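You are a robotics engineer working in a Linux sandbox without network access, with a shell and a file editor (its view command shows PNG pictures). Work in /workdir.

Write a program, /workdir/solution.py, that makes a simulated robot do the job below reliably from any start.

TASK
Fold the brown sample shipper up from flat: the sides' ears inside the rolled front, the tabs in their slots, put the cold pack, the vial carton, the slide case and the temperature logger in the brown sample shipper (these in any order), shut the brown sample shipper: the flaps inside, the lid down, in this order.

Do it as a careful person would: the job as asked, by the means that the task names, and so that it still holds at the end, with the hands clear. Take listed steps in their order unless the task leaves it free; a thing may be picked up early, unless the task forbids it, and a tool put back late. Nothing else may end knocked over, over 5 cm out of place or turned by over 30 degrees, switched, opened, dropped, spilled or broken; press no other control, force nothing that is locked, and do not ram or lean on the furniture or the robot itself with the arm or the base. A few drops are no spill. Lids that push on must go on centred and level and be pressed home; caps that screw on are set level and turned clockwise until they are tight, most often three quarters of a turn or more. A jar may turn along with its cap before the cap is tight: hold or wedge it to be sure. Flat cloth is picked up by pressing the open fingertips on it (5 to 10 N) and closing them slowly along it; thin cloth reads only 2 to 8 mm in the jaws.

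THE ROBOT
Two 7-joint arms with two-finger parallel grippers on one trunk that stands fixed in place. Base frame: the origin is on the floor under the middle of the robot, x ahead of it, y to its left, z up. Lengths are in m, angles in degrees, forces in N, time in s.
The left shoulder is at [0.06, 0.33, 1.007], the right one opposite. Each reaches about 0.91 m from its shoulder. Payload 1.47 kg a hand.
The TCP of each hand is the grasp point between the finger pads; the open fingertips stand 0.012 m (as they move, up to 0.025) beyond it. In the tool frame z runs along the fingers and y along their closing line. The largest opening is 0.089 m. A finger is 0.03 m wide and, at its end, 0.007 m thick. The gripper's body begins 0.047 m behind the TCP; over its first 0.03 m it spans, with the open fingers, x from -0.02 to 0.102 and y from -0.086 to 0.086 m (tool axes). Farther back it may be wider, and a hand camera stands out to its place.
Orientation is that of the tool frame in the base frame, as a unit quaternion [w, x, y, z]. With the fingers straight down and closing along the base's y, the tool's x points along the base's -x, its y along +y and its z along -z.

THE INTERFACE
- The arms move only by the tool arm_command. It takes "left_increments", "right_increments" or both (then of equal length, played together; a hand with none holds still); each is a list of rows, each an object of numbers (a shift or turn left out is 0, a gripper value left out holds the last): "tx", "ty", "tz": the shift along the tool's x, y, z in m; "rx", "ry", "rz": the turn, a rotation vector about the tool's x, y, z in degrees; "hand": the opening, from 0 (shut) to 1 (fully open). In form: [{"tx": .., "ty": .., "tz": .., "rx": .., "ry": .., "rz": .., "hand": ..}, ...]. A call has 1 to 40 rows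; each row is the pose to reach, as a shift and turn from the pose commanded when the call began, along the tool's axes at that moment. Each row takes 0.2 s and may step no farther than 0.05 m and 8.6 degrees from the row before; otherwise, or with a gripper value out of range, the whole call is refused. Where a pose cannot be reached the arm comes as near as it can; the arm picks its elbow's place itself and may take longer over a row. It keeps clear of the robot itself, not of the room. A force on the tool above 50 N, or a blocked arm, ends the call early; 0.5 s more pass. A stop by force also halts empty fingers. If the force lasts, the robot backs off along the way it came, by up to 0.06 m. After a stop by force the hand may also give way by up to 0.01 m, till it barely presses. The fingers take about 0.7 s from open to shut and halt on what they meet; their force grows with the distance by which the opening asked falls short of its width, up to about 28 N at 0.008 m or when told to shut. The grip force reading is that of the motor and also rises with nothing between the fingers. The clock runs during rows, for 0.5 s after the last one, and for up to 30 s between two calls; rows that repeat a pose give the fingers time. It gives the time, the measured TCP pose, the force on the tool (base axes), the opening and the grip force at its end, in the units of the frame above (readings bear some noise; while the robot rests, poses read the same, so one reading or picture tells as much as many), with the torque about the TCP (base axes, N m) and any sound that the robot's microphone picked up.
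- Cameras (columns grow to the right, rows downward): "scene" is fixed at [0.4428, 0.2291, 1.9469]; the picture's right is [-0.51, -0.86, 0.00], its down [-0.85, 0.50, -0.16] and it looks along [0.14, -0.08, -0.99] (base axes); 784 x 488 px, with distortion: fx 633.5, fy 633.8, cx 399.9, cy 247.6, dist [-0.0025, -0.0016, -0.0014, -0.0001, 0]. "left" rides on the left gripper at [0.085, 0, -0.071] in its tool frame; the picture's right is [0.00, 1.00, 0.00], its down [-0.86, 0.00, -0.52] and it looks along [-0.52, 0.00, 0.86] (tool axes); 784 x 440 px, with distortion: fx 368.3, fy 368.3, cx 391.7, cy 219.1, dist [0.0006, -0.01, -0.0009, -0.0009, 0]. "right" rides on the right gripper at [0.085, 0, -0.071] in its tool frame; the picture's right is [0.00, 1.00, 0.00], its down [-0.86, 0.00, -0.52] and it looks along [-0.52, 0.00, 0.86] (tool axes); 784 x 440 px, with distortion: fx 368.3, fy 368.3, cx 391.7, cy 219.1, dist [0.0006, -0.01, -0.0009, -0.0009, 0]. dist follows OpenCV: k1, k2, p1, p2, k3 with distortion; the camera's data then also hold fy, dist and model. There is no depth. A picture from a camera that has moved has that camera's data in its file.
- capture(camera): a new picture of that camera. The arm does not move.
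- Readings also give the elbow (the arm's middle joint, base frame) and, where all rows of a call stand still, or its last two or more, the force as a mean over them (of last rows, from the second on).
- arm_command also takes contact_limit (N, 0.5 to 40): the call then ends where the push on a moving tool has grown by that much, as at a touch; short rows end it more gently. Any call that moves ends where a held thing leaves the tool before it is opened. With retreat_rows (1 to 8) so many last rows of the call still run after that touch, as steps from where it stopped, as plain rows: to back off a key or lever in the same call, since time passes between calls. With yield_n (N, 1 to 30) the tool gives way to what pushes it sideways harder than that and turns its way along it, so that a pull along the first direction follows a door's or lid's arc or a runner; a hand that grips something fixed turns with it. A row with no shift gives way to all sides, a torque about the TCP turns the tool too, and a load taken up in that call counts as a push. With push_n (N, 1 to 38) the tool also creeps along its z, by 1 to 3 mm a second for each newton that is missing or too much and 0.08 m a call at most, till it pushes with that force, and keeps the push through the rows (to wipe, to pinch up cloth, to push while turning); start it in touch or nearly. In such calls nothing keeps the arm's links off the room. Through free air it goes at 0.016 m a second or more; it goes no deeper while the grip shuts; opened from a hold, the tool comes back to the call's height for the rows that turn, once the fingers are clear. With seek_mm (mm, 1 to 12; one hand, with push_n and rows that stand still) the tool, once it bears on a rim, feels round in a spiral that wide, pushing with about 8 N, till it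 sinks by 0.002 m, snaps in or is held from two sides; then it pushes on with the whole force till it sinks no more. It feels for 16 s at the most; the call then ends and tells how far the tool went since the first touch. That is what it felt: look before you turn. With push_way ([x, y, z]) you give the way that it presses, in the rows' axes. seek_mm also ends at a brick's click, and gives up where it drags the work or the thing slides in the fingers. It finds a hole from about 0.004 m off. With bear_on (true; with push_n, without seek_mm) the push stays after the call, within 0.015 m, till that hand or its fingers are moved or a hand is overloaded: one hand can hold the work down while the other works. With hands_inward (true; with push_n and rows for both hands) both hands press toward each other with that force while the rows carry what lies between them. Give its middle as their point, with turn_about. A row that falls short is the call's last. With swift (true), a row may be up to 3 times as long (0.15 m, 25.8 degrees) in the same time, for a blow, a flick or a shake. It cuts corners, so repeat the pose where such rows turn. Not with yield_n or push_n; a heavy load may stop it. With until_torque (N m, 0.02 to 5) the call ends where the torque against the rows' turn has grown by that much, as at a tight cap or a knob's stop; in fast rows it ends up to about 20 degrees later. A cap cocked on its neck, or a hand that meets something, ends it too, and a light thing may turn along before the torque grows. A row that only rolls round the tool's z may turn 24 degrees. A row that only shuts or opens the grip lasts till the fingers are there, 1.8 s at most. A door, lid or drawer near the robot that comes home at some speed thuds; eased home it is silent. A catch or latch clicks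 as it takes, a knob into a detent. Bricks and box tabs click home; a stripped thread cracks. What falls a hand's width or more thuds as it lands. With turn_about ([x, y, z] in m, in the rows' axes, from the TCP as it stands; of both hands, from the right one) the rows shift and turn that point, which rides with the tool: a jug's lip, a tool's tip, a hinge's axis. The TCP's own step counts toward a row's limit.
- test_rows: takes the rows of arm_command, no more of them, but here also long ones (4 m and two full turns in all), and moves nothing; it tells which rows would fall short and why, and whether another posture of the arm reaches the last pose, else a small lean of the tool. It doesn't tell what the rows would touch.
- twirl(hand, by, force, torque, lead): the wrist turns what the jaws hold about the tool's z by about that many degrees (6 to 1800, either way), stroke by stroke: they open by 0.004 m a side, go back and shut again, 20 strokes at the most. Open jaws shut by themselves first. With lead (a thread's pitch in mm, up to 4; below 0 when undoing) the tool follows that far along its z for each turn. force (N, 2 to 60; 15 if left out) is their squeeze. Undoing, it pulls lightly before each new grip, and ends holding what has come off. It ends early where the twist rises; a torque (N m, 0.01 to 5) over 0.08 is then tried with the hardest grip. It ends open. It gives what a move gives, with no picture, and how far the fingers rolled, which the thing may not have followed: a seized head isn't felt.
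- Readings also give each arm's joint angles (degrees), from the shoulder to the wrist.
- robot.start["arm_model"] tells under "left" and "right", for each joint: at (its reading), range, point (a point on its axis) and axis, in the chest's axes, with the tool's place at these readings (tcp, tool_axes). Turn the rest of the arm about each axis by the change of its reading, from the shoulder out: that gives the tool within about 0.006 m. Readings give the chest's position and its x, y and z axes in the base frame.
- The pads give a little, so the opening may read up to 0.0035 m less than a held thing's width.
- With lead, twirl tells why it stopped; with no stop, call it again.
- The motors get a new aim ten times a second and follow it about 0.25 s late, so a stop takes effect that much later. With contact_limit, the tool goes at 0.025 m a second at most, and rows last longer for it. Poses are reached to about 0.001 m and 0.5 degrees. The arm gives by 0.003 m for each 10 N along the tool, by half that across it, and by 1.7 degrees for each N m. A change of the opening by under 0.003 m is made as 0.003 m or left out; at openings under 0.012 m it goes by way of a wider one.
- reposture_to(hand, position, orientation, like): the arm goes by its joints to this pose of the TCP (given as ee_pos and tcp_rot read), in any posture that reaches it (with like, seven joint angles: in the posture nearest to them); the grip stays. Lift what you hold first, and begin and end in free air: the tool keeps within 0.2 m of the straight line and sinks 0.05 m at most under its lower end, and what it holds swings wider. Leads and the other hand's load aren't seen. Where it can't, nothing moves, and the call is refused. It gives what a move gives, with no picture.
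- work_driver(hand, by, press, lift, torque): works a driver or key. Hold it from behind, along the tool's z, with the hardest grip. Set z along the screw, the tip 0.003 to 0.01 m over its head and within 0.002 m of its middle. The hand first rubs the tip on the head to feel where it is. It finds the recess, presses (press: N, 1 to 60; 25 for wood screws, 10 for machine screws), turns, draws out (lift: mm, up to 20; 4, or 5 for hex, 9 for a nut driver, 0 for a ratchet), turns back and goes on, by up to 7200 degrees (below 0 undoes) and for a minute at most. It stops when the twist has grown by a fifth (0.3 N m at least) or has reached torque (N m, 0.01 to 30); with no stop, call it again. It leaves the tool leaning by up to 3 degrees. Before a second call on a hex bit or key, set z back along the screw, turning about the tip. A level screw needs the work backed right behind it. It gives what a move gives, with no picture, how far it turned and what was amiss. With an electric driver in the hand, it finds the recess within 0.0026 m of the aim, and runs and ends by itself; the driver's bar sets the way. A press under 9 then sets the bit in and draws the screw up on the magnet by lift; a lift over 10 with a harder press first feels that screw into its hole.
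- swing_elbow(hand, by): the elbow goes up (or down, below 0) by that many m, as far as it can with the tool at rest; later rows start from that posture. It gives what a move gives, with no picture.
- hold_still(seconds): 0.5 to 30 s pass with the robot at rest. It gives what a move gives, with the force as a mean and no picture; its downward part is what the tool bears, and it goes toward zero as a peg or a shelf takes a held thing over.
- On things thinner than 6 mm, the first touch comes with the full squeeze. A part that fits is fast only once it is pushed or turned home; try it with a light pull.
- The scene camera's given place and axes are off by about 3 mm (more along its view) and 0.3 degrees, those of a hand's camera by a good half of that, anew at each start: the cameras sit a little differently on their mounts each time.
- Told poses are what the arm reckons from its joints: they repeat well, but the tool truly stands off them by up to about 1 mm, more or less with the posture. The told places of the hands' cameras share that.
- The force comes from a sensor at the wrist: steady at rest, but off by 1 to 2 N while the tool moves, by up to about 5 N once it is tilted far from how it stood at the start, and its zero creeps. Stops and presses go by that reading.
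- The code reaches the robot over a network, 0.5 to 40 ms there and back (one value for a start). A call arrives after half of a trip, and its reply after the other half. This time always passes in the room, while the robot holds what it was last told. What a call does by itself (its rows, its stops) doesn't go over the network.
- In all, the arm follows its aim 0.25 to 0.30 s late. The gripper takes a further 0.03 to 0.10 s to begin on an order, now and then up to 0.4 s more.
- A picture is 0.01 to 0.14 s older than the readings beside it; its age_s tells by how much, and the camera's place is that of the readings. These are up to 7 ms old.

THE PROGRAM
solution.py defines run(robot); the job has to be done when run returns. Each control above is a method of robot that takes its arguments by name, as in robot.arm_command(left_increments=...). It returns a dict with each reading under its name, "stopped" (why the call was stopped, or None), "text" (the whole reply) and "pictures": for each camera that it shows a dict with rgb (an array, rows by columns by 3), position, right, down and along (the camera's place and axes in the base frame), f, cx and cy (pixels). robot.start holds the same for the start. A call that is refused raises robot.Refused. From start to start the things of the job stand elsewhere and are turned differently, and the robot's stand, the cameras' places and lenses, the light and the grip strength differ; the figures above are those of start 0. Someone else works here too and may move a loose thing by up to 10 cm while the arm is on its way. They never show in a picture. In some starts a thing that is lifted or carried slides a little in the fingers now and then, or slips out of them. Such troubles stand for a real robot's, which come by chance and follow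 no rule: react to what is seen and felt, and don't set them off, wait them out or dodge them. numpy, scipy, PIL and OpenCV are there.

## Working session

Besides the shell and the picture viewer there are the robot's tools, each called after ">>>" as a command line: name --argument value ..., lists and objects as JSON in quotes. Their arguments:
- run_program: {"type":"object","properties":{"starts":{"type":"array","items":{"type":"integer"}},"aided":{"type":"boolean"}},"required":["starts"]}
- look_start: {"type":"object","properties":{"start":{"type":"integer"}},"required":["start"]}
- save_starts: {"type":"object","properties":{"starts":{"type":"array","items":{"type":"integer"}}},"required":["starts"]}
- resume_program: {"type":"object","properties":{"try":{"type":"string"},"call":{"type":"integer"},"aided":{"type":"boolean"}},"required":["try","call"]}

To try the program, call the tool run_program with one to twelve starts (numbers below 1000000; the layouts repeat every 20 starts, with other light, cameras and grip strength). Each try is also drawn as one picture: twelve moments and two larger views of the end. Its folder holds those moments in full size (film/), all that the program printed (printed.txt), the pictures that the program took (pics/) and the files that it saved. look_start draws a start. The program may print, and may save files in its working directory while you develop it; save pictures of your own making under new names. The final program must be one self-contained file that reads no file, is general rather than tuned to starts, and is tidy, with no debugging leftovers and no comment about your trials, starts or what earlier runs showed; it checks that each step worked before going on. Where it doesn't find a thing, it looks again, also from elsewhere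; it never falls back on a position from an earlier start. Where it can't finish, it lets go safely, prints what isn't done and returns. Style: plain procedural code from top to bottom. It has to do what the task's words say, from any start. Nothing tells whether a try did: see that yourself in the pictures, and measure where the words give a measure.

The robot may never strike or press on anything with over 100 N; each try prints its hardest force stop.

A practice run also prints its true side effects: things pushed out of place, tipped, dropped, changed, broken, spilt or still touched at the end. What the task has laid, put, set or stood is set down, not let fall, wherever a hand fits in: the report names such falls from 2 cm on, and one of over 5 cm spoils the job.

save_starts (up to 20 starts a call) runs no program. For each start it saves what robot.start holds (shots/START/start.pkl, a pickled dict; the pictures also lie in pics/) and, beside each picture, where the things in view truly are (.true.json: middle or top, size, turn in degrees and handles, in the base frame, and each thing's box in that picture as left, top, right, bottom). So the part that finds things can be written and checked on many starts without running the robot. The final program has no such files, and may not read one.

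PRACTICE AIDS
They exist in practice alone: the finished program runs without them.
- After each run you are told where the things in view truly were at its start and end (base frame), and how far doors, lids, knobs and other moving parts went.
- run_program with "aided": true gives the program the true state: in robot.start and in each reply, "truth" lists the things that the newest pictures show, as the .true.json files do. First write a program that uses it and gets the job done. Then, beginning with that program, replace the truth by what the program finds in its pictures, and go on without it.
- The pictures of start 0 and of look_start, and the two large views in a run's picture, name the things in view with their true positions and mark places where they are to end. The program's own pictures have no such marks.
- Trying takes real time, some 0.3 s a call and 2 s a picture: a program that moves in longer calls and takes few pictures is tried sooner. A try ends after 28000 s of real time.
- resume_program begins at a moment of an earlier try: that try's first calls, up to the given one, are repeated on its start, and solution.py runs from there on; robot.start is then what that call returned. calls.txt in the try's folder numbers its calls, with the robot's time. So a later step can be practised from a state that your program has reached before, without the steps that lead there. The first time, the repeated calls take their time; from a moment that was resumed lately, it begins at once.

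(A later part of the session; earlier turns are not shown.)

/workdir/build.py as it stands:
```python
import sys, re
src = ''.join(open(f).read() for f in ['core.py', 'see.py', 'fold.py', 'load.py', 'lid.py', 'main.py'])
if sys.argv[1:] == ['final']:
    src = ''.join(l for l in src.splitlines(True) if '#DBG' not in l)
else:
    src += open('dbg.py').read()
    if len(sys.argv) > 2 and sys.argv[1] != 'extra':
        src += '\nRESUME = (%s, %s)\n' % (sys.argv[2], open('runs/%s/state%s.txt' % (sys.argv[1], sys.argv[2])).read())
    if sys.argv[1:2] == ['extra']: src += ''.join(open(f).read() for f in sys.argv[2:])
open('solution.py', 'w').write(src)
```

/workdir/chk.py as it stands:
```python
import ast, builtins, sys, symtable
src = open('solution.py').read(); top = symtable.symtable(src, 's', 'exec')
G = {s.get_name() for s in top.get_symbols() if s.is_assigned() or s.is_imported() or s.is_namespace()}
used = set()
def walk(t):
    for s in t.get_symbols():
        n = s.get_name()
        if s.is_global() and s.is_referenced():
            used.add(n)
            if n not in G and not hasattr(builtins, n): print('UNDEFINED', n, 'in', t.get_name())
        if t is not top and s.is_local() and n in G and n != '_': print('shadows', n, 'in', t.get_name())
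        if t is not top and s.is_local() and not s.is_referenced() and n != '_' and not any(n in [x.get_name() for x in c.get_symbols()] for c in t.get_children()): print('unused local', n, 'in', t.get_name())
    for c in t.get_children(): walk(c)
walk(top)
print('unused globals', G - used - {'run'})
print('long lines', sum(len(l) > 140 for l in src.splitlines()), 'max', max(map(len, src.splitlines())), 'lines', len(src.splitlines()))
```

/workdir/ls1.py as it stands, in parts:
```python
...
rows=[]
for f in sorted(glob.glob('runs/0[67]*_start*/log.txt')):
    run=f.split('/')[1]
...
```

>>> run_program --starts '[443,433,211,309]' --aided true

```text
start 443: the program ran to its end; ended at 640 s after 442 calls; force stops 0; side effects: none; picture: runs/080_start443/film.png
truly, at the start (base frame, m): brown sample shipper middle [0.475, 0.199, 0.851], turned -21.0 degrees; cold pack middle [0.376, -0.071, 0.858], turned -126.0 degrees; brown sample shipper inside top [0.475, 0.201, 0.853], turned -21.0 degrees; vial carton middle [0.477, -0.073, 0.861], turned -93.0 degrees; slide case middle [0.534, -0.073, 0.858], turned -81.0 degrees; temperature logger middle [0.602, -0.024, 0.858], turned -96.0 degrees; brown sample shipper left front ear middle [0.34, 0.126, 0.851], turned to -0.0 degrees (shut 90.0, open 0.0); brown sample shipper front wall middle [0.434, 0.093, 0.851], turned to -0.0 degrees (shut 90.0, open 0.0); brown sample shipper wall top middle [0.424, 0.069, 0.851], turned to 0.0 degrees (shut 90.0, open 0.0); brown sample shipper left side middle [0.382, 0.235, 0.851], turned to 0.0 degrees (shut 90.0, open 0.0); brown sample shipper inner wall middle [0.415, 0.045, 0.851], turned to 0.0 degrees (shut 90.0, open 0.0); brown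 sample shipper right front ear middle [0.525, 0.055, 0.851], turned to -0.0 degrees (shut 90.0, open 0.0); brown sample shipper right side middle [0.567, 0.164, 0.851], turned to 0.0 degrees (shut 90.0, open 0.0); brown sample shipper left back ear middle [0.424, 0.341, 0.851], turned to 0.0 degrees (shut 90.0, open 0.0); brown sample shipper back wall middle [0.516, 0.306, 0.851], turned to -0.0 degrees (shut 90.0, open 0.0); used pipette tip middle [0.617, 0.093, 0.853], turned -160.0 degrees
truly, at the end (base frame, m): brown sample shipper middle [0.467, -0.046, 0.851], turned -2.0 degrees; cold pack middle [0.442, -0.007, 0.861], turned -92.0 degrees; brown sample shipper inside top [0.467, -0.045, 0.853], turned -2.0 degrees; vial carton middle [0.502, 0.002, 0.864], turned -91.0 degrees; slide case middle [0.499, -0.071, 0.861], turned -92.0 degrees; temperature logger middle [0.436, -0.078, 0.861], turned -91.0 degrees; thumb nut middle [0.401, -0.453, 0.876], turned -90.0 degrees; brown sample shipper left lid wing middle [0.39, 0.183, 0.864], turned to 47.2 degrees (shut 90.0, open 0.0); purple vial middle [0.401, -0.495, 0.876], turned -90.0 degrees; brown sample shipper lid flap middle [0.477, 0.281, 0.852], turned to 0.3 degrees (shut 90.0, open 0.0); thumb nut middle [0.485, -0.453, 0.876], turned -90.0 degrees; red vial middle [0.443, -0.495, 0.876], turned -90.0 degrees; brown sample shipper wall top middle [0.464, -0.135, 0.896], turned to 92.0 degrees (shut 90.0, open 0.0); thermometer middle [0.569, -0.453, 0.904], turned -90.0 degrees; yellow vial middle [0.485, -0.495, 0.876], turned -90.0 degrees; brown sample shipper front wall middle [0.463, -0.138, 0.874], turned to 89.4 degrees (shut 90.0, open 0.0)
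truly, parts that move: brown sample shipper left front ear turns from 90 (shut) to 0 (open) degrees: -0 at the start, -11.1 to 165.1 on the way, 89.6 at the end; brown sample shipper front wall turns from 90 (shut) to 0 (open) degrees: -0 at the start, -0.1 to 90.7 on the way, 89.4 at the end; brown sample shipper wall top turns from 90 (shut) to 0 (open) degrees: 0 at the start, -0.3 to 93.8 on the way, 92 at the end; brown sample shipper left side turns from 90 (shut) to 0 (open) degrees: 0 at the start, 0 to 139.7 on the way, 89.7 at the end; brown sample shipper inner wall turns from 90 (shut) to 0 (open) degrees: 0 at the start, 0 to 140.2 on the way, 86.8 at the end; brown sample shipper right front ear turns from 90 (shut) to 0 (open) degrees: -0 at the start, -0.6 to 157.1 on the way, 89.6 at the end; brown sample shipper right side turns from 90 (shut) to 0 (open) degrees: 0 at the start, 0 to 134.5 on the way, 89.5 at the end; brown sample shipper left back ear turns from 90 (shut) to 0 (open) degrees: 0 at the start, -11 to 161.7 on the way, 91.8 at the end

start 433: the program ran to its end; ended at 630 s after 433 calls; force stops 0; side effects: none; picture: runs/080_start433/film.png
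truly, at the start (base frame, m): brown sample shipper middle [0.384, 0.195, 0.851], turned -15.0 degrees; cold pack middle [0.33, -0.074, 0.858], turned -94.0 degrees; brown sample shipper inside top [0.385, 0.197, 0.853], turned -15.0 degrees; vial carton middle [0.413, -0.09, 0.861], turned 83.0 degrees; slide case middle [0.478, -0.104, 0.858], turned -74.0 degrees; temperature logger middle [0.54, -0.138, 0.858], turned -92.0 degrees; brown sample shipper right side middle [0.48, 0.169, 0.851], turned to 0.0 degrees (shut 90.0, open 0.0); brown sample shipper back wall middle [0.414, 0.306, 0.851], turned to -0.0 degrees (shut 90.0, open 0.0); brown sample shipper right back ear middle [0.51, 0.279, 0.851], turned to 0.0 degrees (shut 90.0, open 0.0); brown sample shipper left side middle [0.288, 0.222, 0.851], turned to 0.0 degrees (shut 90.0, open 0.0); brown sample shipper front wall middle [0.354, 0.085, 0.851], turned to -0.0 degrees (shut 90.0, open 0.0); brown sample shipper right front ear middle [0.449, 0.057, 0.851], turned to -0.0 degrees (shut 90.0, open 0.0); brown sample shipper wall top middle [0.347, 0.06, 0.851], turned to 0.0 degrees (shut 90.0, open 0.0); brown sample shipper left back ear middle [0.319, 0.331, 0.851], turned to 0.0 degrees (shut 90.0, open 0.0); glass vial middle [0.67, 0.202, 0.943], turned -86.0 degrees; glass vial middle [0.67, 0.218, 0.943], turned -73.0 degrees
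truly, at the end (base frame, m): brown sample shipper middle [0.381, -0.049, 0.851], turned -2.0 degrees; cold pack middle [0.356, -0.008, 0.861], turned -91.0 degrees; brown sample shipper inside top [0.381, -0.047, 0.853], turned -2.0 degrees; vial carton middle [0.415, -0.001, 0.864], turned 88.0 degrees; slide case middle [0.41, -0.073, 0.861], turned -92.0 degrees; temperature logger middle [0.352, -0.08, 0.861], turned -93.0 degrees; thumb nut middle [0.351, -0.453, 0.876], turned -90.0 degrees; brown sample shipper lid flap middle [0.391, 0.279, 0.852], turned to 0.4 degrees (shut 90.0, open 0.0); thumb nut middle [0.435, -0.453, 0.876], turned -90.0 degrees; thermometer middle [0.519, -0.453, 0.904], turned -90.0 degrees; purple vial middle [0.351, -0.495, 0.876], turned -90.0 degrees; brown sample shipper left lid wing middle [0.304, 0.18, 0.864], turned to 47.6 degrees (shut 90.0, open 0.0); brown sample shipper wall top middle [0.378, -0.137, 0.896], turned to 91.9 degrees (shut 90.0, open 0.0); red vial middle [0.393, -0.495, 0.876], turned -90.0 degrees; pipette plunger middle [0.64, -0.35, 1.096], slid to -0.0 (shut 0.0, open 0.014); yellow vial middle [0.435, -0.495, 0.876], turned -90.0 degrees
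truly, parts that move: brown sample shipper right side turns from 90 (shut) to 0 (open) degrees: 0 at the start, 0 to 134.6 on the way, 89.5 at the end; brown sample shipper back wall turns from 90 (shut) to 0 (open) degrees: -0 at the start, -0.5 to 0.4 on the way, 0 at the end; brown sample shipper right back ear turns from 90 (shut) to 0 (open) degrees: 0 at the start, -0.8 to 161.8 on the way, 91.6 at the end; brown sample shipper left side turns from 90 (shut) to 0 (open) degrees: 0 at the start, -0.1 to 141.3 on the way, 89.6 at the end; brown sample shipper front wall turns from 90 (shut) to 0 (open) degrees: -0 at the start, -0.1 to 90.8 on the way, 89.4 at the end; brown sample shipper right front ear turns from 90 (shut) to 0 (open) degrees: -0 at the start, -0.9 to 163.3 on the way, 89.6 at the end; brown sample shipper wall top turns from 90 (shut) to 0 (open) degrees: 0 at the start, 0 to 93.8 on the way, 91.9 at the end; brown sample shipper left back ear turns from 90 (shut) to 0 (open) degrees: 0 at the start, -14.4 to 161.1 on the way, 91.4 at the end

start 211: the program ran to its end; ended at 638 s after 442 calls; force stops 0; side effects: none; picture: runs/080_start211/film.png
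truly, at the start (base frame, m): brown sample shipper middle [0.364, 0.125, 0.851], turned -4.0 degrees; cold pack middle [0.337, -0.121, 0.858], turned -80.0 degrees; brown sample shipper inside top [0.364, 0.127, 0.853], turned -4.0 degrees; vial carton middle [0.415, -0.096, 0.861], turned -148.0 degrees; slide case middle [0.482, -0.094, 0.858], turned -81.0 degrees; temperature logger middle [0.562, -0.109, 0.858], turned -105.0 degrees; brown sample shipper right side middle [0.463, 0.119, 0.851], turned to 0.0 degrees (shut 90.0, open 0.0); brown sample shipper back wall middle [0.371, 0.239, 0.851], turned to -0.0 degrees (shut 90.0, open 0.0); brown sample shipper left side middle [0.265, 0.131, 0.851], turned to -0.0 degrees (shut 90.0, open 0.0); brown sample shipper front wall middle [0.357, 0.011, 0.851], turned to -0.0 degrees (shut 90.0, open 0.0); brown sample shipper right back ear middle [0.469, 0.233, 0.851], turned to 0.0 degrees (shut 90.0, open 0.0); brown sample shipper left back ear middle [0.272, 0.245, 0.851], turned to 0.0 degrees (shut 90.0, open 0.0); brown sample shipper wall top middle [0.355, -0.015, 0.851], turned to 0.0 degrees (shut 90.0, open 0.0); brown sample shipper right front ear middle [0.455, 0.003, 0.851], turned to -0.0 degrees (shut 90.0, open 0.0); brown sample shipper left front ear middle [0.258, 0.015, 0.851], turned to -0.0 degrees (shut 90.0, open 0.0); brown sample shipper inner wall middle [0.354, -0.04, 0.851], turned to 0.0 degrees (shut 90.0, open 0.0)
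truly, at the end (base frame, m): brown sample shipper middle [0.36, -0.1, 0.851], turned -2.0 degrees; cold pack middle [0.335, -0.063, 0.861], turned -91.0 degrees; brown sample shipper inside top [0.36, -0.098, 0.853], turned -2.0 degrees; vial carton middle [0.394, -0.051, 0.864], turned -91.0 degrees; slide case middle [0.391, -0.125, 0.861], turned -91.0 degrees; temperature logger middle [0.33, -0.134, 0.861], turned -92.0 degrees; brown sample shipper wall top middle [0.357, -0.188, 0.896], turned to 92.8 degrees (shut 90.0, open 0.0); thumb nut middle [0.351, -0.453, 0.876], turned -90.0 degrees; brown sample shipper front wall middle [0.357, -0.192, 0.874], turned to 89.4 degrees (shut 90.0, open 0.0); brown sample shipper left front ear middle [0.309, -0.187, 0.874], turned to 89.6 degrees (shut 90.0, open 0.0); brown sample shipper inner wall middle [0.357, -0.185, 0.874], turned to 86.3 degrees (shut 90.0, open 0.0); brown sample shipper lid flap middle [0.37, 0.228, 0.852], turned to 0.4 degrees (shut 90.0, open 0.0); thumb nut middle [0.435, -0.453, 0.876], turned -90.0 degrees; thermometer middle [0.519, -0.453, 0.904], turned -90.0 degrees; purple vial middle [0.351, -0.495, 0.876], turned -90.0 degrees; red vial middle [0.393, -0.495, 0.876], turned -90.0 degrees
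truly, parts that move: brown sample shipper right side turns from 90 (shut) to 0 (open) degrees: 0 at the start, 0 to 134.4 on the way, 89.6 at the end; brown sample shipper back wall turns from 90 (shut) to 0 (open) degrees: -0 at the start, -1.4 to 0.3 on the way, 0 at the end; brown sample shipper left side turns from 90 (shut) to 0 (open) degrees: -0 at the start, -0.2 to 137.6 on the way, 89.5 at the end; brown sample shipper front wall turns from 90 (shut) to 0 (open) degrees: -0 at the start, -0.1 to 90.8 on the way, 89.4 at the end; brown sample shipper right back ear turns from 90 (shut) to 0 (open) degrees: 0 at the start, -0.5 to 160.4 on the way, 91 at the end; brown sample shipper left back ear turns from 90 (shut) to 0 (open) degrees: 0 at the start, -6.5 to 161.7 on the way, 91.6 at the end; brown sample shipper wall top turns from 90 (shut) to 0 (open) degrees: 0 at the start, 0 to 94.6 on the way, 92.8 at the end; brown sample shipper right front ear turns from 90 (shut) to 0 (open) degrees: -0 at the start, -0.6 to 161.2 on the way, 89.6 at the end

start 309: the program ran to its end; ended at 632 s after 445 calls; force stops 0; side effects: none; picture: runs/080_start309/film.png
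truly, at the start (base frame, m): brown sample shipper middle [0.517, 0.077, 0.851], turned -4.0 degrees; cold pack middle [0.42, -0.233, 0.858], turned -79.0 degrees; brown sample shipper inside top [0.517, 0.079, 0.853], turned -4.0 degrees; vial carton middle [0.508, -0.18, 0.861], turned -87.0 degrees; slide case middle [0.57, -0.205, 0.858], turned -102.0 degrees; temperature logger middle [0.661, -0.187, 0.858], turned -73.0 degrees; brown sample shipper left side middle [0.418, 0.084, 0.851], turned to 0.0 degrees (shut 90.0, open 0.0); brown sample shipper left back ear middle [0.426, 0.197, 0.851], turned to 0.0 degrees (shut 90.0, open 0.0); brown sample shipper left front ear middle [0.41, -0.033, 0.851], turned to -0.0 degrees (shut 90.0, open 0.0); brown sample shipper back wall middle [0.524, 0.191, 0.851], turned to -0.0 degrees (shut 90.0, open 0.0); brown sample shipper front wall middle [0.509, -0.037, 0.851], turned to -0.0 degrees (shut 90.0, open 0.0); brown sample shipper wall top middle [0.507, -0.063, 0.851], turned to 0.0 degrees (shut 90.0, open 0.0); brown sample shipper inner wall middle [0.505, -0.088, 0.851], turned to 0.0 degrees (shut 90.0, open 0.0); brown sample shipper left lid wing middle [0.443, 0.309, 0.851], turned to 0.0 degrees (shut 90.0, open 0.0); brown sample shipper right side middle [0.616, 0.07, 0.851], turned to 0.0 degrees (shut 90.0, open 0.0); brown sample shipper lid middle [0.532, 0.3, 0.851], turned to 0.0 degrees (shut 90.0, open 0.0)
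truly, at the end (base frame, m): brown sample shipper middle [0.513, -0.101, 0.851], turned -2.0 degrees; cold pack middle [0.486, -0.062, 0.861], turned -91.0 degrees; brown sample shipper inside top [0.513, -0.1, 0.853], turned -2.0 degrees; vial carton middle [0.545, -0.051, 0.864], turned -92.0 degrees; slide case middle [0.546, -0.125, 0.861], turned -91.0 degrees; temperature logger middle [0.482, -0.135, 0.861], turned -92.0 degrees; brown sample shipper left front ear middle [0.462, -0.188, 0.874], turned to 89.6 degrees (shut 90.0, open 0.0); brown sample shipper wall top middle [0.51, -0.19, 0.896], turned to 91.2 degrees (shut 90.0, open 0.0); brown sample shipper front wall middle [0.51, -0.193, 0.874], turned to 89.4 degrees (shut 90.0, open 0.0); brown sample shipper inner wall middle [0.51, -0.186, 0.874], turned to 87.9 degrees (shut 90.0, open 0.0); brown sample shipper left lid wing middle [0.435, 0.127, 0.864], turned to 46.5 degrees (shut 90.0, open 0.0); brown sample shipper lid flap middle [0.522, 0.226, 0.852], turned to 0.4 degrees (shut 90.0, open 0.0); thumb nut middle [0.451, -0.553, 0.876], turned -90.0 degrees; brown sample shipper left side middle [0.436, -0.099, 0.874], turned to 89.6 degrees (shut 90.0, open 0.0); purple vial middle [0.451, -0.595, 0.876], turned -90.0 degrees; thumb nut middle [0.535, -0.553, 0.876], turned -90.0 degrees
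truly, parts that move: brown sample shipper left side turns from 90 (shut) to 0 (open) degrees: 0 at the start, 0 to 137.7 on the way, 89.6 at the end; brown sample shipper left back ear turns from 90 (shut) to 0 (open) degrees: 0 at the start, -6.7 to 163.6 on the way, 92.1 at the end; brown sample shipper left front ear turns from 90 (shut) to 0 (open) degrees: -0 at the start, -6.7 to 162.9 on the way, 89.6 at the end; brown sample shipper back wall turns from 90 (shut) to 0 (open) degrees: -0 at the start, -0.9 to 0.3 on the way, -0 at the end; brown sample shipper front wall turns from 90 (shut) to 0 (open) degrees: -0 at the start, -0.1 to 90.8 on the way, 89.4 at the end; brown sample shipper wall top turns from 90 (shut) to 0 (open) degrees: 0 at the start, 0 to 92.9 on the way, 91.2 at the end; brown sample shipper inner wall turns from 90 (shut) to 0 (open) degrees: 0 at the start, 0 to 140.6 on the way, 87.9 at the end; brown sample shipper left lid wing turns from 90 (shut) to 0 (open) degrees: 0 at the start, 0 to 95.4 on the way, 46.5 at the end
```

```bash
cd /workdir && python3 - <<'EOF'
s=open('ls1.py').read().replace("runs/0[67]*_start*","runs/0[6789]*_start*")
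open('ls1.py','w').write(s)
EOF
python3 ls1.py 080; for s in 443 433; do echo "--- $s"; awk '/===== (1|9) /{f=1} /===== (2|10) /{f=0} f' runs/080_start$s/log.txt | grep -v "down [0-9]" | cut -c1-110 | grep -v "preload\| 45 \|free\|max\|rest" | head -36; done; grep -c TROUBLE runs/080*/log.txt; grep -h "push" runs/080*/log.txt | awk '{print $7}' | sort -n | uniq -c | tr '\n' ';'
```

```text
('bend the front ears in', 'R', 'felt') [8, 0]
('crease the far wing', 'R', 'felt') [4, 0]
('crease the near wing', 'L', 'felt') [4, 0]
('raise the far side', 'R', 'felt') [4, 0]
('raise the near side an', 'L', 'felt') [4, 0]
[(28, '080_start433', 'raise the near side an', 'L'), (29, '080_start211', 'bend the front ears in', 'R'), (30, '080_start211', 'bend the front ears in', 'R'), (30, '080_start433', 'bend the front ears in', 'R'), (31, '080_start309', 'bend the front ears in', 'R'), (32, '080_start309', 'bend the front ears in', 'R'), (36, '080_start309', 'raise the far side', 'R'), (38, '080_start211', 'crease the far wing', 'R'), (38, '080_start443', 'raise the far side', 'R'), (40, '080_start433', 'raise the far side', 'R'), (40, '080_start443', 'crease the far wing', 'R'), (41, '080_start211', 'raise the far side', 'R'), (41, '080_start433', 'crease the far wing', 'R'), (42, '080_start309', 'crease the far wing', 'R')]
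Counter()
--- 443
===== 1 raise the far side 27.2 call 18
 33.9 hold L(-2 -1 28) R(0 0 0) 
   look [475.3 199.2 -21.3] err [ 0.3  0.2 -0.3] n 97 [228, 65, 45] stray [0, 0, 0] call 25
 46.7 down -2 -1.8 L(-2 -1 28) R(-1 -1 -1) 
 47.5 down -4 -1.9 L(-2 -1 28) R(0 -0 1) 
 49.6 push 42.5 -6.7 46.7 -1.9 -1.8 L(-8 -2 31) R(2 -1 3) 
 50.8 push 37.5 -6.8 44.6 -1.8 -1.8 L(-13 -1 33) R(6 1 3) 
 52.0 push 32.5 -7.4 44.5 -1.8 -1.8 L(-16 -2 32) R(11 3 2) 
 53.0 push 29.2 -7.8 44.4 -2.2 -1.8 L(-17 -1 34) R(14 4 2) 
 53.7 push 27.4 -7.8 44.2 -2.0 -1.8 L(-16 -1 32) R(15 5 2) 
 54.7 lift -1.8 L(-16 -1 32) R(15 3 -1) 
 55.7 lift 3.1 L(-16 -1 32) R(15 2 -2) RS=7
 56.7 lift 7.9 L(-16 -1 32) R(16 2 -3) RS=13
 57.6 lift 15.8 L(-16 -2 32) R(14 -1 -1) RS=23 | (-2 -2) -1.7 
 58.6 lift 23.3 L(-15 -1 31) R(13 -3 2) RS=34 | (-2 -2) -1.7 
   look [471.8 198.2 -23.1] err [ 0.8  0.2 -0.1] n 177 [202, 267, 23] stray [0, 0, 0] call 67
===== 9 crease the far wing 587.5 call 398
594.5 hold L(-4 -2 29) R(0 0 0) 
   look [474.4 -44.4  -0.4] err [0.4 0.6 0.6] n 180 [261, 52, 203] stray [0, 0, 0] call 405
607.8 push 35 -3.1 37.5 -1.8 -1.9 L(-9 -1 32) R(6 2 1) 
609.0 push 30.0 -4.8 37.5 -1.9 -1.9 L(-18 0 36) R(13 4 1) 
610.0 push 27.7 -5.8 37.5 -1.9 -1.9 L(-15 0 30) R(15 5 2) 
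610.8 lift -1.7 L(-16 -0 31) R(16 4 -1)  | (-3 -2) -0.6 
611.7 lift 2.4 L(-15 -1 31) R(16 4 -2) RW=7 | (-4 -2) -0.6 
612.7 lift 6.1 L(-15 -1 31) R(16 2 -3) RW=13 | (-6 -3) -1.6 
613.7 lift 12.1 L(-15 -1 30) R(15 2 -2) RW=22 | (-6 -3) -1.6 
614.7 lift 18.3 L(-15 -1 30) R(13 0 0) RW=33 | (-7 -3) -1.6 
   look [467.3 -45.6  -1.8] err [0.3 0.4 0.2] n 197 [240, 121, 198] stray [0, 0, 0] call 442
--- 433
===== 1 raise the far side 25.9 call 17
 32.7 hold L(-2 -2 28) R(0 0 0) 
   look [385.5 195.6 -15.5] err [ 1.5  0.6 -0.5] n 93 [291, 59, 27] stray [0, 0, 0] call 24
 45.6 push 42.5 -2.7 43.9 -0.7 -0.6 L(-9 -1 31) R(3 0 4) 
 46.8 push 37.5 -3.2 43.5 -0.7 -0.6 L(-12 -2 32) R(8 2 4) 
 47.9 push 32.5 -3.9 43.7 -0.6 -0.6 L(-19 1 35) R(12 4 4) 
 48.9 push 29.3 -4.4 43.7 -0.7 -0.6 L(-18 -0 32) R(15 6 4) 
 49.6 push 27.6 -4.8 43.7 -0.5 -0.6 L(-17 0 32) R(17 6 3) 
 50.4 lift -0.0 L(-17 -1 33) R(17 5 1) 
 51.4 lift 5.5 L(-17 -0 32) R(17 3 1) RS=8
 52.3 lift 10.5 L(-17 -1 32) R(18 4 -0) RS=15
 53.3 lift 18.2 L(-17 -1 32) R(17 3 2) RS=25
   look [381.5 194.4 -17.6] err [ 1.5  0.4 -0.6] n 134 [191, 193, 13] stray [0, 0, 0] call 63
===== 9 crease the far wing 577.5 call 390
584.5 hold L(-3 -4 29) R(1 -0 -1) 
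   look [384.7 -46.6  -1.1] err [ 1.7  1.4 -0.1] n 163 [184, 51, 127] stray [0, 0, 0] call 397
598.8 push 35 -3.0 36.3 -0.8 -0.8 L(-11 -1 34) R(3 -0 4) 
600.0 push 30.0 -3.9 36.2 -0.7 -0.8 L(-14 -0 35) R(9 2 3) 
600.9 push 25.2 -5.2 36.2 -0.8 -0.8 L(-19 2 36) R(16 5 3) 
601.7 lift 0.9 L(-19 1 37) R(17 6 1) RW=3
602.6 lift 5.0 L(-19 1 36) R(17 5 -1) RW=9 | (-3 -1) 0.1 
603.6 lift 8.9 L(-19 0 36) R(17 4 -2) RW=15 | (-4 -2) -0.9 
604.6 lift 14.8 L(-19 1 36) R(16 3 0) RW=25 | (-4 -2) -0.9 
   look [382.  -47.2  -1.8] err [1.  1.8 0.2] n 158 [160, 74, 126] stray [0, 0, 0] call 433
runs/080_start211/log.txt:0
runs/080_start309/log.txt:0
runs/080_start433/log.txt:0
runs/080_start443/log.txt:0
      3 -1.9;      5 -1.8;      5 -1.3;      4 -1.1;      3 -0.9;      6 -0.8;     14 -0.6;      7 -0.5;     17 -0.4;     17 -0.3;      3 -0.2;      3 -0.1;
```

```bash
cd /workdir && python3 build.py final && python3 chk.py; for f in core see fold load lid main; do cp $f.py bak/${f}_081.py; done; cp solution.py bak/solution_081.py; diff bak/solution_078.py solution.py; grep -n "DBG\|truth\|open(" solution.py | head; wc -l solution.py; awk '{ if (length($0)>m) m=length($0) } END {print m}' solution.py
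```

```text
shadows a in sind
shadows a in cosd
shadows a in vec
shadows a in unit
shadows a in between
unused local hand in rows_needed
shadows a in rows_needed
unused local .0 in genexpr
unused local leg in move
unused local .0 in genexpr
unused local .0 in genexpr
unused local .0 in genexpr
unused local .0 in genexpr
shadows name in blank_panels
shadows name in solids
unused local hinge in solids
unused local out in solids
shadows a in solids
unused local .0 in genexpr
unused local .0 in genexpr
unused local .0 in genexpr
unused local .0 in genexpr
unused local ray in covered
unused local margin in covered
unused local .0 in genexpr
unused local thing in fit
shadows name in fit
unused local .0 in genexpr
shadows name in free_pose
unused local errors in free_pose
unused local .0 in genexpr
unused local .0 in genexpr
unused local middle in find_shipper
shadows a in lift_edge
shadows a in crease
shadows a in arc
shadows name in bend_ear
shadows a in bend_ear
shadows a in arc
shadows name in bent
shadows name in raise_panel
unused local .0 in genexpr
shadows a in genexpr
shadows a in chain
shadows a in roll_front
unused local corner in seat_tabs
unused local R in seat_tabs
unused local .0 in genexpr
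shadows a in genexpr
shadows name in lock_front
unused local points in clearance
shadows name in clearance
shadows name in find_items
shadows name in label_side
shadows name in survey
shadows name in close_look
unused local .0 in genexpr
shadows name in grip_point
unused local .0 in genexpr
shadows name in finger_room
shadows name in free_table
unused local name in free_table
shadows name in plan_grip
unused local .0 in genexpr
unused local .0 in genexpr
shadows name in choose_grip
shadows name in pick_up
unused local .0 in genexpr
shadows name in check_grip
shadows name in lower_item
shadows name in carry
shadows name in load_items
shadows name in lambda
shadows a in lid_axes
shadows a in lid_pose
shadows a in straddle_pose
shadows a in far_wing_pose
unused local .0 in genexpr
shadows a in get_under_lid
unused local p in get_behind_lid
unused local R in get_behind_lid
shadows a in swing_lid
shadows a in tuck_wings
shadows a in both
shadows a in press_lid
shadows name in shut_lid
unused local before in succeeds
shadows name in succeeds
unused local .0 in genexpr
unused globals set()
long lines 7 max 149 lines 1396
639c639
<     """Feels down to the table beyond a panel's edge; gives the free force and the height asked for."""
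---
>     """Feels down to the table beyond a panel's edge, or stays level with it off its rim; gives the free force and the height asked for."""
642c642
<         for w in (19, 13, 8, 2, 0, -2, -4):
---
>         for w in (19, 13, 8, 2, 0, -2, -4, -6):
646c646
<             if force(hand)[2] - zero[2] > (4 if w > 2 else 2.5) or edge_place(hand, panel)[1] < -1.5:
---
>             if force(hand)[2] - zero[2] > (4 if w > 2 else 2.5) or edge_place(hand, panel)[1] < -3.8:
649c649
<         if floor < -1.5:
---
>         if floor < -3.8:
673c673,674
<             move({hand: edge_pose(panel, d, w), holder: shifted(holder, out * brace)}, step=2.5)
---
>             ease = 0.6 * max(0, force(holder)[2] - 33)
>             move({hand: edge_pose(panel, d, w), holder: shifted(holder, out * brace + W * ease)}, step=2.5)
1396 solution.py
149
```

>>> run_program --starts '[450,451,452,453,454,455,456,457,458,459]'

```text
start 450: the program ran to its end; ended at 820 s after 552 calls; force stops 0; side effects: none; picture: runs/081_start450/film.png
truly, at the start (base frame, m): brown sample shipper middle [0.552, 0.216, 0.851], turned 2.0 degrees; cold pack middle [0.538, -0.116, 0.858], turned -98.0 degrees; brown sample shipper inside top [0.552, 0.218, 0.853], turned 2.0 degrees; vial carton middle [0.509, -0.025, 0.861], turned -105.0 degrees; slide case middle [0.629, -0.059, 0.858], turned -72.0 degrees; temperature logger middle [0.701, -0.03, 0.858], turned -115.0 degrees; brown sample shipper left side middle [0.453, 0.212, 0.851], turned to 0.0 degrees (shut 90.0, open 0.0); brown sample shipper left back ear middle [0.448, 0.325, 0.851], turned to 0.0 degrees (shut 90.0, open 0.0); brown sample shipper left front ear middle [0.458, 0.095, 0.851], turned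 to -0.0 degrees (shut 90.0, open 0.0); brown sample shipper inner wall middle [0.559, 0.05, 0.851], turned to 0.0 degrees (shut 90.0, open 0.0); brown sample shipper wall top middle [0.558, 0.076, 0.851], turned to 0.0 degrees (shut 90.0, open 0.0); brown sample shipper back wall middle [0.547, 0.33, 0.851], turned to -0.0 degrees (shut 90.0, open 0.0); brown sample shipper front wall middle [0.557, 0.102, 0.851], turned to -0.0 degrees (shut 90.0, open 0.0); brown sample shipper left lid wing middle [0.453, 0.438, 0.851], turned to 0.0 degrees (shut 90.0, open 0.0); thumb nut middle [0.501, -0.403, 0.876], turned -90.0 degrees; brown sample shipper lid middle [0.543, 0.439, 0.851], turned to 0.0 degrees (shut 90.0, open 0.0)
truly, at the end (base frame, m): brown sample shipper middle [0.544, -0.165, 0.851], turned 2.0 degrees; brown sample shipper inside top [0.544, -0.163, 0.853], turned 2.0 degrees; thumb nut middle [0.501, -0.403, 0.876], turned -90.0 degrees; brown sample shipper left front ear middle [0.499, -0.255, 0.874], turned to 89.6 degrees (shut 90.0, open 0.0); purple vial middle [0.501, -0.445, 0.876], turned -90.0 degrees; brown sample shipper wall top middle [0.548, -0.253, 0.896], turned to 92.7 degrees (shut 90.0, open 0.0); brown sample shipper left side middle [0.467, -0.168, 0.874], turned to 89.5 degrees (shut 90.0, open 0.0); brown sample shipper left lid wing middle [0.471, -0.165, 0.876], turned to 87.5 degrees (shut 90.0, open 0.0); brown sample shipper front wall middle [0.548, -0.256, 0.874], turned to 89.4 degrees (shut 90.0, open 0.0); brown sample shipper inner wall middle [0.547, -0.249, 0.874], turned to 86.4 degrees (shut 90.0, open 0.0); brown sample shipper lid flap middle [0.547, -0.242, 0.873], turned to 100.7 degrees (shut 90.0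, open 0.0); red vial middle [0.543, -0.445, 0.876], turned -90.0 degrees; brown sample shipper lid middle [0.544, -0.16, 0.894], turned to 91.3 degrees (shut 90.0, open 0.0); thumb nut middle [0.585, -0.403, 0.876], turned -90.0 degrees; blue vial middle [0.543, -0.487, 0.876], turned -90.0 degrees; yellow vial middle [0.585, -0.445, 0.876], turned -90.0 degrees
truly, parts that move: brown sample shipper left side turns from 90 (shut) to 0 (open) degrees: 0 at the start, 0 to 137 on the way, 89.5 at the end; brown sample shipper left back ear turns from 90 (shut) to 0 (open) degrees: 0 at the start, -5.3 to 163.3 on the way, 92.1 at the end; brown sample shipper left front ear turns from 90 (shut) to 0 (open) degrees: -0 at the start, -5.3 to 162.3 on the way, 89.6 at the end; brown sample shipper inner wall turns from 90 (shut) to 0 (open) degrees: 0 at the start, 0 to 140.3 on the way, 86.4 at the end; brown sample shipper wall top turns from 90 (shut) to 0 (open) degrees: 0 at the start, -0.6 to 94.9 on the way, 92.7 at the end; brown sample shipper back wall turns from 90 (shut) to 0 (open) degrees: -0 at the start, -1.9 to 5.9 on the way, 5.9 at the end; brown sample shipper front wall turns from 90 (shut) to 0 (open) degrees: -0 at the start, -0.1 to 90.8 on the way, 89.4 at the end; brown sample shipper left lid wing turns from 90 (shut) to 0 (open) degrees: 0 at the start, 0 to 101.7 on the way, 87.5 at the end
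The shipper is folded, loaded and shut.

start 451: the program ran to its end; ended at 771 s after 551 calls; force stops 0; side effects: none; picture: runs/081_start451/film.png
truly, at the start (base frame, m): brown sample shipper middle [0.364, 0.125, 0.851], turned -4.0 degrees; cold pack middle [0.337, -0.121, 0.858], turned -80.0 degrees; brown sample shipper inside top [0.364, 0.127, 0.853], turned -4.0 degrees; vial carton middle [0.415, -0.096, 0.861], turned -148.0 degrees; slide case middle [0.482, -0.094, 0.858], turned -81.0 degrees; temperature logger middle [0.562, -0.109, 0.858], turned -105.0 degrees; brown sample shipper right side middle [0.463, 0.119, 0.851], turned to 0.0 degrees (shut 90.0, open 0.0); brown sample shipper front wall middle [0.357, 0.011, 0.851], turned to -0.0 degrees (shut 90.0, open 0.0); brown sample shipper left side middle [0.265, 0.131, 0.851], turned to -0.0 degrees (shut 90.0, open 0.0); brown sample shipper wall top middle [0.355, -0.015, 0.851], turned to 0.0 degrees (shut 90.0, open 0.0); brown sample shipper right front ear middle [0.455, 0.003, 0.851], turned to -0.0 degrees (shut 90.0, open 0.0); brown sample shipper back wall middle [0.371, 0.239, 0.851], turned to -0.0 degrees (shut 90.0, open 0.0); brown sample shipper inner wall middle [0.354, -0.04, 0.851], turned to 0.0 degrees (shut 90.0, open 0.0); brown sample shipper left front ear middle [0.258, 0.015, 0.851], turned to -0.0 degrees (shut 90.0, open 0.0); brown sample shipper right back ear middle [0.469, 0.233, 0.851], turned to 0.0 degrees (shut 90.0, open 0.0); brown sample shipper left back ear middle [0.272, 0.245, 0.851], turned to 0.0 degrees (shut 90.0, open 0.0)
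truly, at the end (base frame, m): brown sample shipper middle [0.352, -0.106, 0.851], turned -4.0 degrees; brown sample shipper inside top [0.352, -0.104, 0.853], turned -4.0 degrees; brown sample shipper wall top middle [0.346, -0.194, 0.896], turned to 92.0 degrees (shut 90.0, open 0.0); thumb nut middle [0.351, -0.453, 0.876], turned -90.0 degrees; brown sample shipper front wall middle [0.346, -0.198, 0.874], turned to 89.4 degrees (shut 90.0, open 0.0); brown sample shipper inner wall middle [0.347, -0.191, 0.874], turned to 87.1 degrees (shut 90.0, open 0.0); thumb nut middle [0.435, -0.453, 0.876], turned -90.0 degrees; thermometer middle [0.519, -0.453, 0.904], turned -90.0 degrees; purple vial middle [0.351, -0.495, 0.876], turned -90.0 degrees; red vial middle [0.393, -0.495, 0.876], turned -90.0 degrees; pipette plunger middle [0.64, -0.35, 1.096], slid to -0.0 (shut 0.0, open 0.014); yellow vial middle [0.435, -0.495, 0.876], turned -90.0 degrees; hand pipette middle [0.64, -0.35, 0.985], turned -90.0 degrees; brown sample shipper lid middle [0.352, -0.102, 0.893], turned to 91.6 degrees (shut 90.0, open 0.0); vial holder middle [0.435, -0.495, 0.888], turned -90.0 degrees; blue vial middle [0.393, -0.537, 0.876], turned -90.0 degrees
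truly, parts that move: brown sample shipper right side turns from 90 (shut) to 0 (open) degrees: 0 at the start, 0 to 135.3 on the way, 89.4 at the end; brown sample shipper front wall turns from 90 (shut) to 0 (open) degrees: -0 at the start, -0.2 to 90.8 on the way, 89.4 at the end; brown sample shipper left side turns from 90 (shut) to 0 (open) degrees: -0 at the start, -0.1 to 138.8 on the way, 89.4 at the end; brown sample shipper wall top turns from 90 (shut) to 0 (open) degrees: 0 at the start, 0 to 94.2 on the way, 92 at the end; brown sample shipper right front ear turns from 90 (shut) to 0 (open) degrees: -0 at the start, -2 to 159.4 on the way, 89.6 at the end; brown sample shipper back wall turns from 90 (shut) to 0 (open) degrees: -0 at the start, -2 to 90.6 on the way, 90.6 at the end; brown sample shipper inner wall turns from 90 (shut) to 0 (open) degrees: 0 at the start, 0 to 140.3 on the way, 87.1 at the end; brown sample shipper left front ear turns from 90 (shut) to 0 (open) degrees: -0 at the start, -9 to 162.9 on the way, 89.6 at the end
The shipper is folded, loaded and shut.

start 452: the program ran to its end; ended at 790 s after 532 calls; force stops 0; side effects: none; picture: runs/081_start452/film.png
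truly, at the start (base frame, m): brown sample shipper middle [0.403, 0.091, 0.851], turned 12.0 degrees; cold pack middle [0.304, -0.131, 0.858], turned -91.0 degrees; brown sample shipper inside top [0.403, 0.092, 0.853], turned 12.0 degrees; vial carton middle [0.385, -0.157, 0.861], turned -99.0 degrees; slide case middle [0.476, -0.173, 0.858], turned -71.0 degrees; temperature logger middle [0.575, -0.211, 0.858], turned -84.0 degrees; brown sample shipper left side middle [0.306, 0.069, 0.851], turned to 0.0 degrees (shut 90.0, open 0.0); brown sample shipper back wall middle [0.379, 0.202, 0.851], turned to -0.0 degrees (shut 90.0, open 0.0); brown sample shipper front wall middle [0.428, -0.021, 0.851], turned to -0.0 degrees (shut 90.0, open 0.0); brown sample shipper right side middle [0.5, 0.112, 0.851], turned to 0.0 degrees (shut 90.0, open 0.0); brown sample shipper left back ear middle [0.282, 0.18, 0.851], turned to 0.0 degrees (shut 90.0, open 0.0); brown sample shipper left front ear middle [0.332, -0.045, 0.851], turned to -0.0 degrees (shut 90.0, open 0.0); brown sample shipper wall top middle [0.433, -0.046, 0.851], turned to 0.0 degrees (shut 90.0, open 0.0); brown sample shipper right back ear middle [0.476, 0.223, 0.851], turned to 0.0 degrees (shut 90.0, open 0.0); brown sample shipper inner wall middle [0.439, -0.071, 0.851], turned to 0.0 degrees (shut 90.0, open 0.0); brown sample shipper right front ear middle [0.525, -0.002, 0.851], turned to -0.0 degrees (shut 90.0, open 0.0)
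truly, at the end (base frame, m): brown sample shipper middle [0.393, -0.104, 0.851], turned -2.0 degrees; brown sample shipper inside top [0.393, -0.102, 0.853], turned -2.0 degrees; brown sample shipper wall top middle [0.389, -0.192, 0.896], turned to 92.3 degrees (shut 90.0, open 0.0); brown sample shipper left front ear middle [0.341, -0.19, 0.874], turned to 89.6 degrees (shut 90.0, open 0.0); brown sample shipper front wall middle [0.389, -0.196, 0.874], turned to 89.4 degrees (shut 90.0, open 0.0); brown sample shipper inner wall middle [0.389, -0.188, 0.874], turned to 86.8 degrees (shut 90.0, open 0.0); brown sample shipper lid flap middle [0.389, -0.182, 0.873], turned to 100.7 degrees (shut 90.0, open 0.0); pipette plunger middle [0.64, -0.45, 1.096], slid to -0.0 (shut 0.0, open 0.014); brown sample shipper lid middle [0.393, -0.099, 0.894], turned to 91.3 degrees (shut 90.0, open 0.0); thumb nut middle [0.351, -0.553, 0.876], turned -90.0 degrees; brown sample shipper left lid wing middle [0.32, -0.099, 0.876], turned to 87.5 degrees (shut 90.0, open 0.0); brown sample shipper left side middle [0.316, -0.1, 0.874], turned to 89.4 degrees (shut 90.0, open 0.0); hand pipette middle [0.64, -0.45, 0.985], turned -90.0 degrees; thumb nut middle [0.435, -0.553, 0.876], turned -90.0 degrees; brown sample shipper right lid wing middle [0.466, -0.105, 0.876], turned to 87.5 degrees (shut 90.0, open 0.0); brown sample shipper right side middle [0.469, -0.107, 0.874], turned to 89.4 degrees (shut 90.0, open 0.0)
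truly, parts that move: brown sample shipper left side turns from 90 (shut) to 0 (open) degrees: 0 at the start, 0 to 136.7 on the way, 89.4 at the end; brown sample shipper back wall turns from 90 (shut) to 0 (open) degrees: -0 at the start, -1.9 to 90.6 on the way, 90.6 at the end; brown sample shipper front wall turns from 90 (shut) to 0 (open) degrees: -0 at the start, -0.2 to 90.7 on the way, 89.4 at the end; brown sample shipper right side turns from 90 (shut) to 0 (open) degrees: 0 at the start, 0 to 136.4 on the way, 89.4 at the end; brown sample shipper left back ear turns from 90 (shut) to 0 (open) degrees: 0 at the start, -4.7 to 162.4 on the way, 92.1 at the end; brown sample shipper left front ear turns from 90 (shut) to 0 (open) degrees: -0 at the start, -4.7 to 163.7 on the way, 89.6 at the end; brown sample shipper wall top turns from 90 (shut) to 0 (open) degrees: 0 at the start, 0 to 94.5 on the way, 92.3 at the end; brown sample shipper right back ear turns from 90 (shut) to 0 (open) degrees: 0 at the start, -4.1 to 160.3 on the way, 91 at the end
The shipper is folded, loaded and shut.

start 453: the program ran to its end; ended at 788 s after 538 calls; force stops 0; side effects: none; picture: runs/081_start453/film.png
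truly, at the start (base frame, m): brown sample shipper middle [0.384, 0.195, 0.851], turned -15.0 degrees; cold pack middle [0.33, -0.074, 0.858], turned -94.0 degrees; brown sample shipper inside top [0.385, 0.197, 0.853], turned -15.0 degrees; vial carton middle [0.413, -0.09, 0.861], turned 83.0 degrees; slide case middle [0.478, -0.104, 0.858], turned -74.0 degrees; temperature logger middle [0.54, -0.138, 0.858], turned -92.0 degrees; brown sample shipper inner wall middle [0.34, 0.036, 0.851], turned to 0.0 degrees (shut 90.0, open 0.0); brown sample shipper wall top middle [0.347, 0.06, 0.851], turned to 0.0 degrees (shut 90.0, open 0.0); brown sample shipper front wall middle [0.354, 0.085, 0.851], turned to -0.0 degrees (shut 90.0, open 0.0); brown sample shipper right front ear middle [0.449, 0.057, 0.851], turned to -0.0 degrees (shut 90.0, open 0.0); brown sample shipper left front ear middle [0.258, 0.109, 0.851], turned to -0.0 degrees (shut 90.0, open 0.0); brown sample shipper right side middle [0.48, 0.169, 0.851], turned to 0.0 degrees (shut 90.0, open 0.0); brown sample shipper left side middle [0.288, 0.222, 0.851], turned to 0.0 degrees (shut 90.0, open 0.0); sample pot cap middle [0.619, 0.004, 0.901], turned -90.0 degrees; pipette plunger middle [0.64, -0.35, 1.096], slid to -0.0 (shut 0.0, open 0.014); sample pot middle [0.619, 0.004, 0.877], turned -90.0 degrees
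truly, at the end (base frame, m): brown sample shipper middle [0.374, -0.106, 0.851], turned -1.0 degrees; brown sample shipper inside top [0.374, -0.105, 0.853], turned -1.0 degrees; brown sample shipper wall top middle [0.373, -0.195, 0.896], turned to 91.6 degrees (shut 90.0, open 0.0); thumb nut middle [0.351, -0.453, 0.876], turned -90.0 degrees; brown sample shipper left front ear middle [0.325, -0.194, 0.874], turned to 89.6 degrees (shut 90.0, open 0.0); brown sample shipper front wall middle [0.373, -0.198, 0.874], turned to 89.4 degrees (shut 90.0, open 0.0); brown sample shipper inner wall middle [0.373, -0.191, 0.874], turned to 87.5 degrees (shut 90.0, open 0.0); brown sample shipper lid flap middle [0.373, -0.184, 0.873], turned to 100.5 degrees (shut 90.0, open 0.0); thumb nut middle [0.435, -0.453, 0.876], turned -90.0 degrees; thermometer middle [0.519, -0.453, 0.904], turned -90.0 degrees; purple vial middle [0.351, -0.495, 0.876], turned -90.0 degrees; red vial middle [0.393, -0.495, 0.876], turned -90.0 degrees; pipette plunger middle [0.64, -0.35, 1.096], slid to -0.0 (shut 0.0, open 0.014); yellow vial middle [0.435, -0.495, 0.876], turned -90.0 degrees; hand pipette middle [0.64, -0.35, 0.985], turned -90.0 degrees; brown sample shipper lid middle [0.374, -0.102, 0.894], turned to 91.4 degrees (shut 90.0, open 0.0)
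truly, parts that move: brown sample shipper inner wall turns from 90 (shut) to 0 (open) degrees: 0 at the start, 0 to 140.2 on the way, 87.5 at the end; brown sample shipper wall top turns from 90 (shut) to 0 (open) degrees: 0 at the start, 0 to 93.8 on the way, 91.6 at the end; brown sample shipper front wall turns from 90 (shut) to 0 (open) degrees: -0 at the start, -0.1 to 90.8 on the way, 89.4 at the end; brown sample shipper right front ear turns from 90 (shut) to 0 (open) degrees: -0 at the start, -0.3 to 160.1 on the way, 89.6 at the end; brown sample shipper left front ear turns from 90 (shut) to 0 (open) degrees: -0 at the start, -11.6 to 161 on the way, 89.6 at the end; brown sample shipper right side turns from 90 (shut) to 0 (open) degrees: 0 at the start, 0 to 134.3 on the way, 89.3 at the end; brown sample shipper left side turns from 90 (shut) to 0 (open) degrees: 0 at the start, -0.1 to 140 on the way, 89.3 at the end; pipette plunger slides from 0 (shut) to 14 (open) mm: -0 at the start, -0 to -0 on the way, -0 at the end
The shipper is folded, loaded and shut.

start 454: the program ran to its end; ended at 801 s after 549 calls; force stops 0; side effects: none; picture: runs/081_start454/film.png
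truly, at the start (base frame, m): brown sample shipper middle [0.479, 0.132, 0.851], turned -20.0 degrees; cold pack middle [0.372, -0.181, 0.858], turned -85.0 degrees; brown sample shipper inside top [0.48, 0.133, 0.853], turned -20.0 degrees; vial carton middle [0.455, -0.128, 0.861], turned 87.0 degrees; slide case middle [0.517, -0.183, 0.858], turned -76.0 degrees; temperature logger middle [0.601, -0.174, 0.858], turned -118.0 degrees; brown sample shipper left front ear middle [0.346, 0.057, 0.851], turned to -0.0 degrees (shut 90.0, open 0.0); brown sample shipper left side middle [0.386, 0.166, 0.851], turned to 0.0 degrees (shut 90.0, open 0.0); brown sample shipper front wall middle [0.439, 0.025, 0.851], turned to -0.0 degrees (shut 90.0, open 0.0); brown sample shipper wall top middle [0.43, 0.0, 0.851], turned to 0.0 degrees (shut 90.0, open 0.0); brown sample shipper inner wall middle [0.421, -0.024, 0.851], turned to 0.0 degrees (shut 90.0, open 0.0); brown sample shipper left back ear middle [0.426, 0.273, 0.851], turned to 0.0 degrees (shut 90.0, open 0.0); brown sample shipper back wall middle [0.519, 0.239, 0.851], turned to -0.0 degrees (shut 90.0, open 0.0); brown sample shipper right front ear middle [0.531, -0.012, 0.851], turned to -0.0 degrees (shut 90.0, open 0.0); brown sample shipper right side middle [0.572, 0.097, 0.851], turned to 0.0 degrees (shut 90.0, open 0.0); brown sample shipper right back ear middle [0.611, 0.204, 0.851], turned to 0.0 degrees (shut 90.0, open 0.0)
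truly, at the end (base frame, m): brown sample shipper middle [0.466, -0.108, 0.851], turned -4.0 degrees; brown sample shipper inside top [0.466, -0.106, 0.853], turned -4.0 degrees; brown sample shipper wall top middle [0.46, -0.196, 0.896], turned to 91.5 degrees (shut 90.0, open 0.0); brown sample shipper left front ear middle [0.412, -0.193, 0.874], turned to 89.6 degrees (shut 90.0, open 0.0); thumb nut middle [0.401, -0.503, 0.876], turned -90.0 degrees; brown sample shipper front wall middle [0.459, -0.199, 0.874], turned to 89.4 degrees (shut 90.0, open 0.0); brown sample shipper inner wall middle [0.46, -0.192, 0.874], turned to 87.6 degrees (shut 90.0, open 0.0); brown sample shipper lid flap middle [0.46, -0.185, 0.873], turned to 100.6 degrees (shut 90.0, open 0.0); purple vial middle [0.401, -0.545, 0.876], turned -90.0 degrees; thumb nut middle [0.485, -0.503, 0.876], turned -90.0 degrees; brown sample shipper left side middle [0.389, -0.102, 0.874], turned to 89.4 degrees (shut 90.0, open 0.0); brown sample shipper left lid wing middle [0.393, -0.101, 0.876], turned to 87.5 degrees (shut 90.0, open 0.0); red vial middle [0.443, -0.545, 0.876], turned -90.0 degrees; brown sample shipper lid middle [0.466, -0.103, 0.894], turned to 91.2 degrees (shut 90.0, open 0.0); thermometer middle [0.569, -0.503, 0.904], turned -90.0 degrees; yellow vial middle [0.485, -0.545, 0.876], turned -90.0 degrees
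truly, parts that move: brown sample shipper left front ear turns from 90 (shut) to 0 (open) degrees: -0 at the start, -13 to 162 on the way, 89.6 at the end; brown sample shipper left side turns from 90 (shut) to 0 (open) degrees: 0 at the start, 0 to 140.7 on the way, 89.4 at the end; brown sample shipper front wall turns from 90 (shut) to 0 (open) degrees: -0 at the start, -0.1 to 90.8 on the way, 89.4 at the end; brown sample shipper wall top turns from 90 (shut) to 0 (open) degrees: 0 at the start, 0 to 93.8 on the way, 91.5 at the end; brown sample shipper inner wall turns from 90 (shut) to 0 (open) degrees: 0 at the start, 0 to 140.5 on the way, 87.6 at the end; brown sample shipper left back ear turns from 90 (shut) to 0 (open) degrees: 0 at the start, -13 to 164.3 on the way, 92.9 at the end; brown sample shipper back wall turns from 90 (shut) to 0 (open) degrees: -0 at the start, -1.9 to 0.3 on the way, -1.9 at the end; brown sample shipper right front ear turns from 90 (shut) to 0 (open) degrees: -0 at the start, -2 to 161.6 on the way, 89.6 at the end
The shipper is folded, loaded and shut.

start 455: the program ran to its end; ended at 804 s after 547 calls; force stops 0; side effects: none; picture: runs/081_start455/film.png
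truly, at the start (base frame, m): brown sample shipper middle [0.475, 0.188, 0.851], turned -14.0 degrees; cold pack middle [0.364, -0.063, 0.858], turned -102.0 degrees; brown sample shipper inside top [0.475, 0.189, 0.853], turned -14.0 degrees; vial carton middle [0.443, -0.079, 0.861], turned -119.0 degrees; slide case middle [0.522, -0.084, 0.858], turned -82.0 degrees; temperature logger middle [0.593, -0.077, 0.858], turned -76.0 degrees; brown sample shipper inner wall middle [0.435, 0.027, 0.851], turned to 0.0 degrees (shut 90.0, open 0.0); brown sample shipper wall top middle [0.441, 0.051, 0.851], turned to 0.0 degrees (shut 90.0, open 0.0); brown sample shipper left side middle [0.379, 0.211, 0.851], turned to 0.0 degrees (shut 90.0, open 0.0); brown sample shipper front wall middle [0.447, 0.077, 0.851], turned to -0.0 degrees (shut 90.0, open 0.0); thumb nut middle [0.401, -0.403, 0.876], turned -90.0 degrees; brown sample shipper left back ear middle [0.406, 0.322, 0.851], turned to 0.0 degrees (shut 90.0, open 0.0); brown sample shipper left front ear middle [0.351, 0.098, 0.851], turned to -0.0 degrees (shut 90.0, open 0.0); brown sample shipper back wall middle [0.502, 0.298, 0.851], turned to -0.0 degrees (shut 90.0, open 0.0); brown sample shipper right front ear middle [0.543, 0.05, 0.851], turned to -0.0 degrees (shut 90.0, open 0.0); thumb nut middle [0.485, -0.403, 0.876], turned -90.0 degrees
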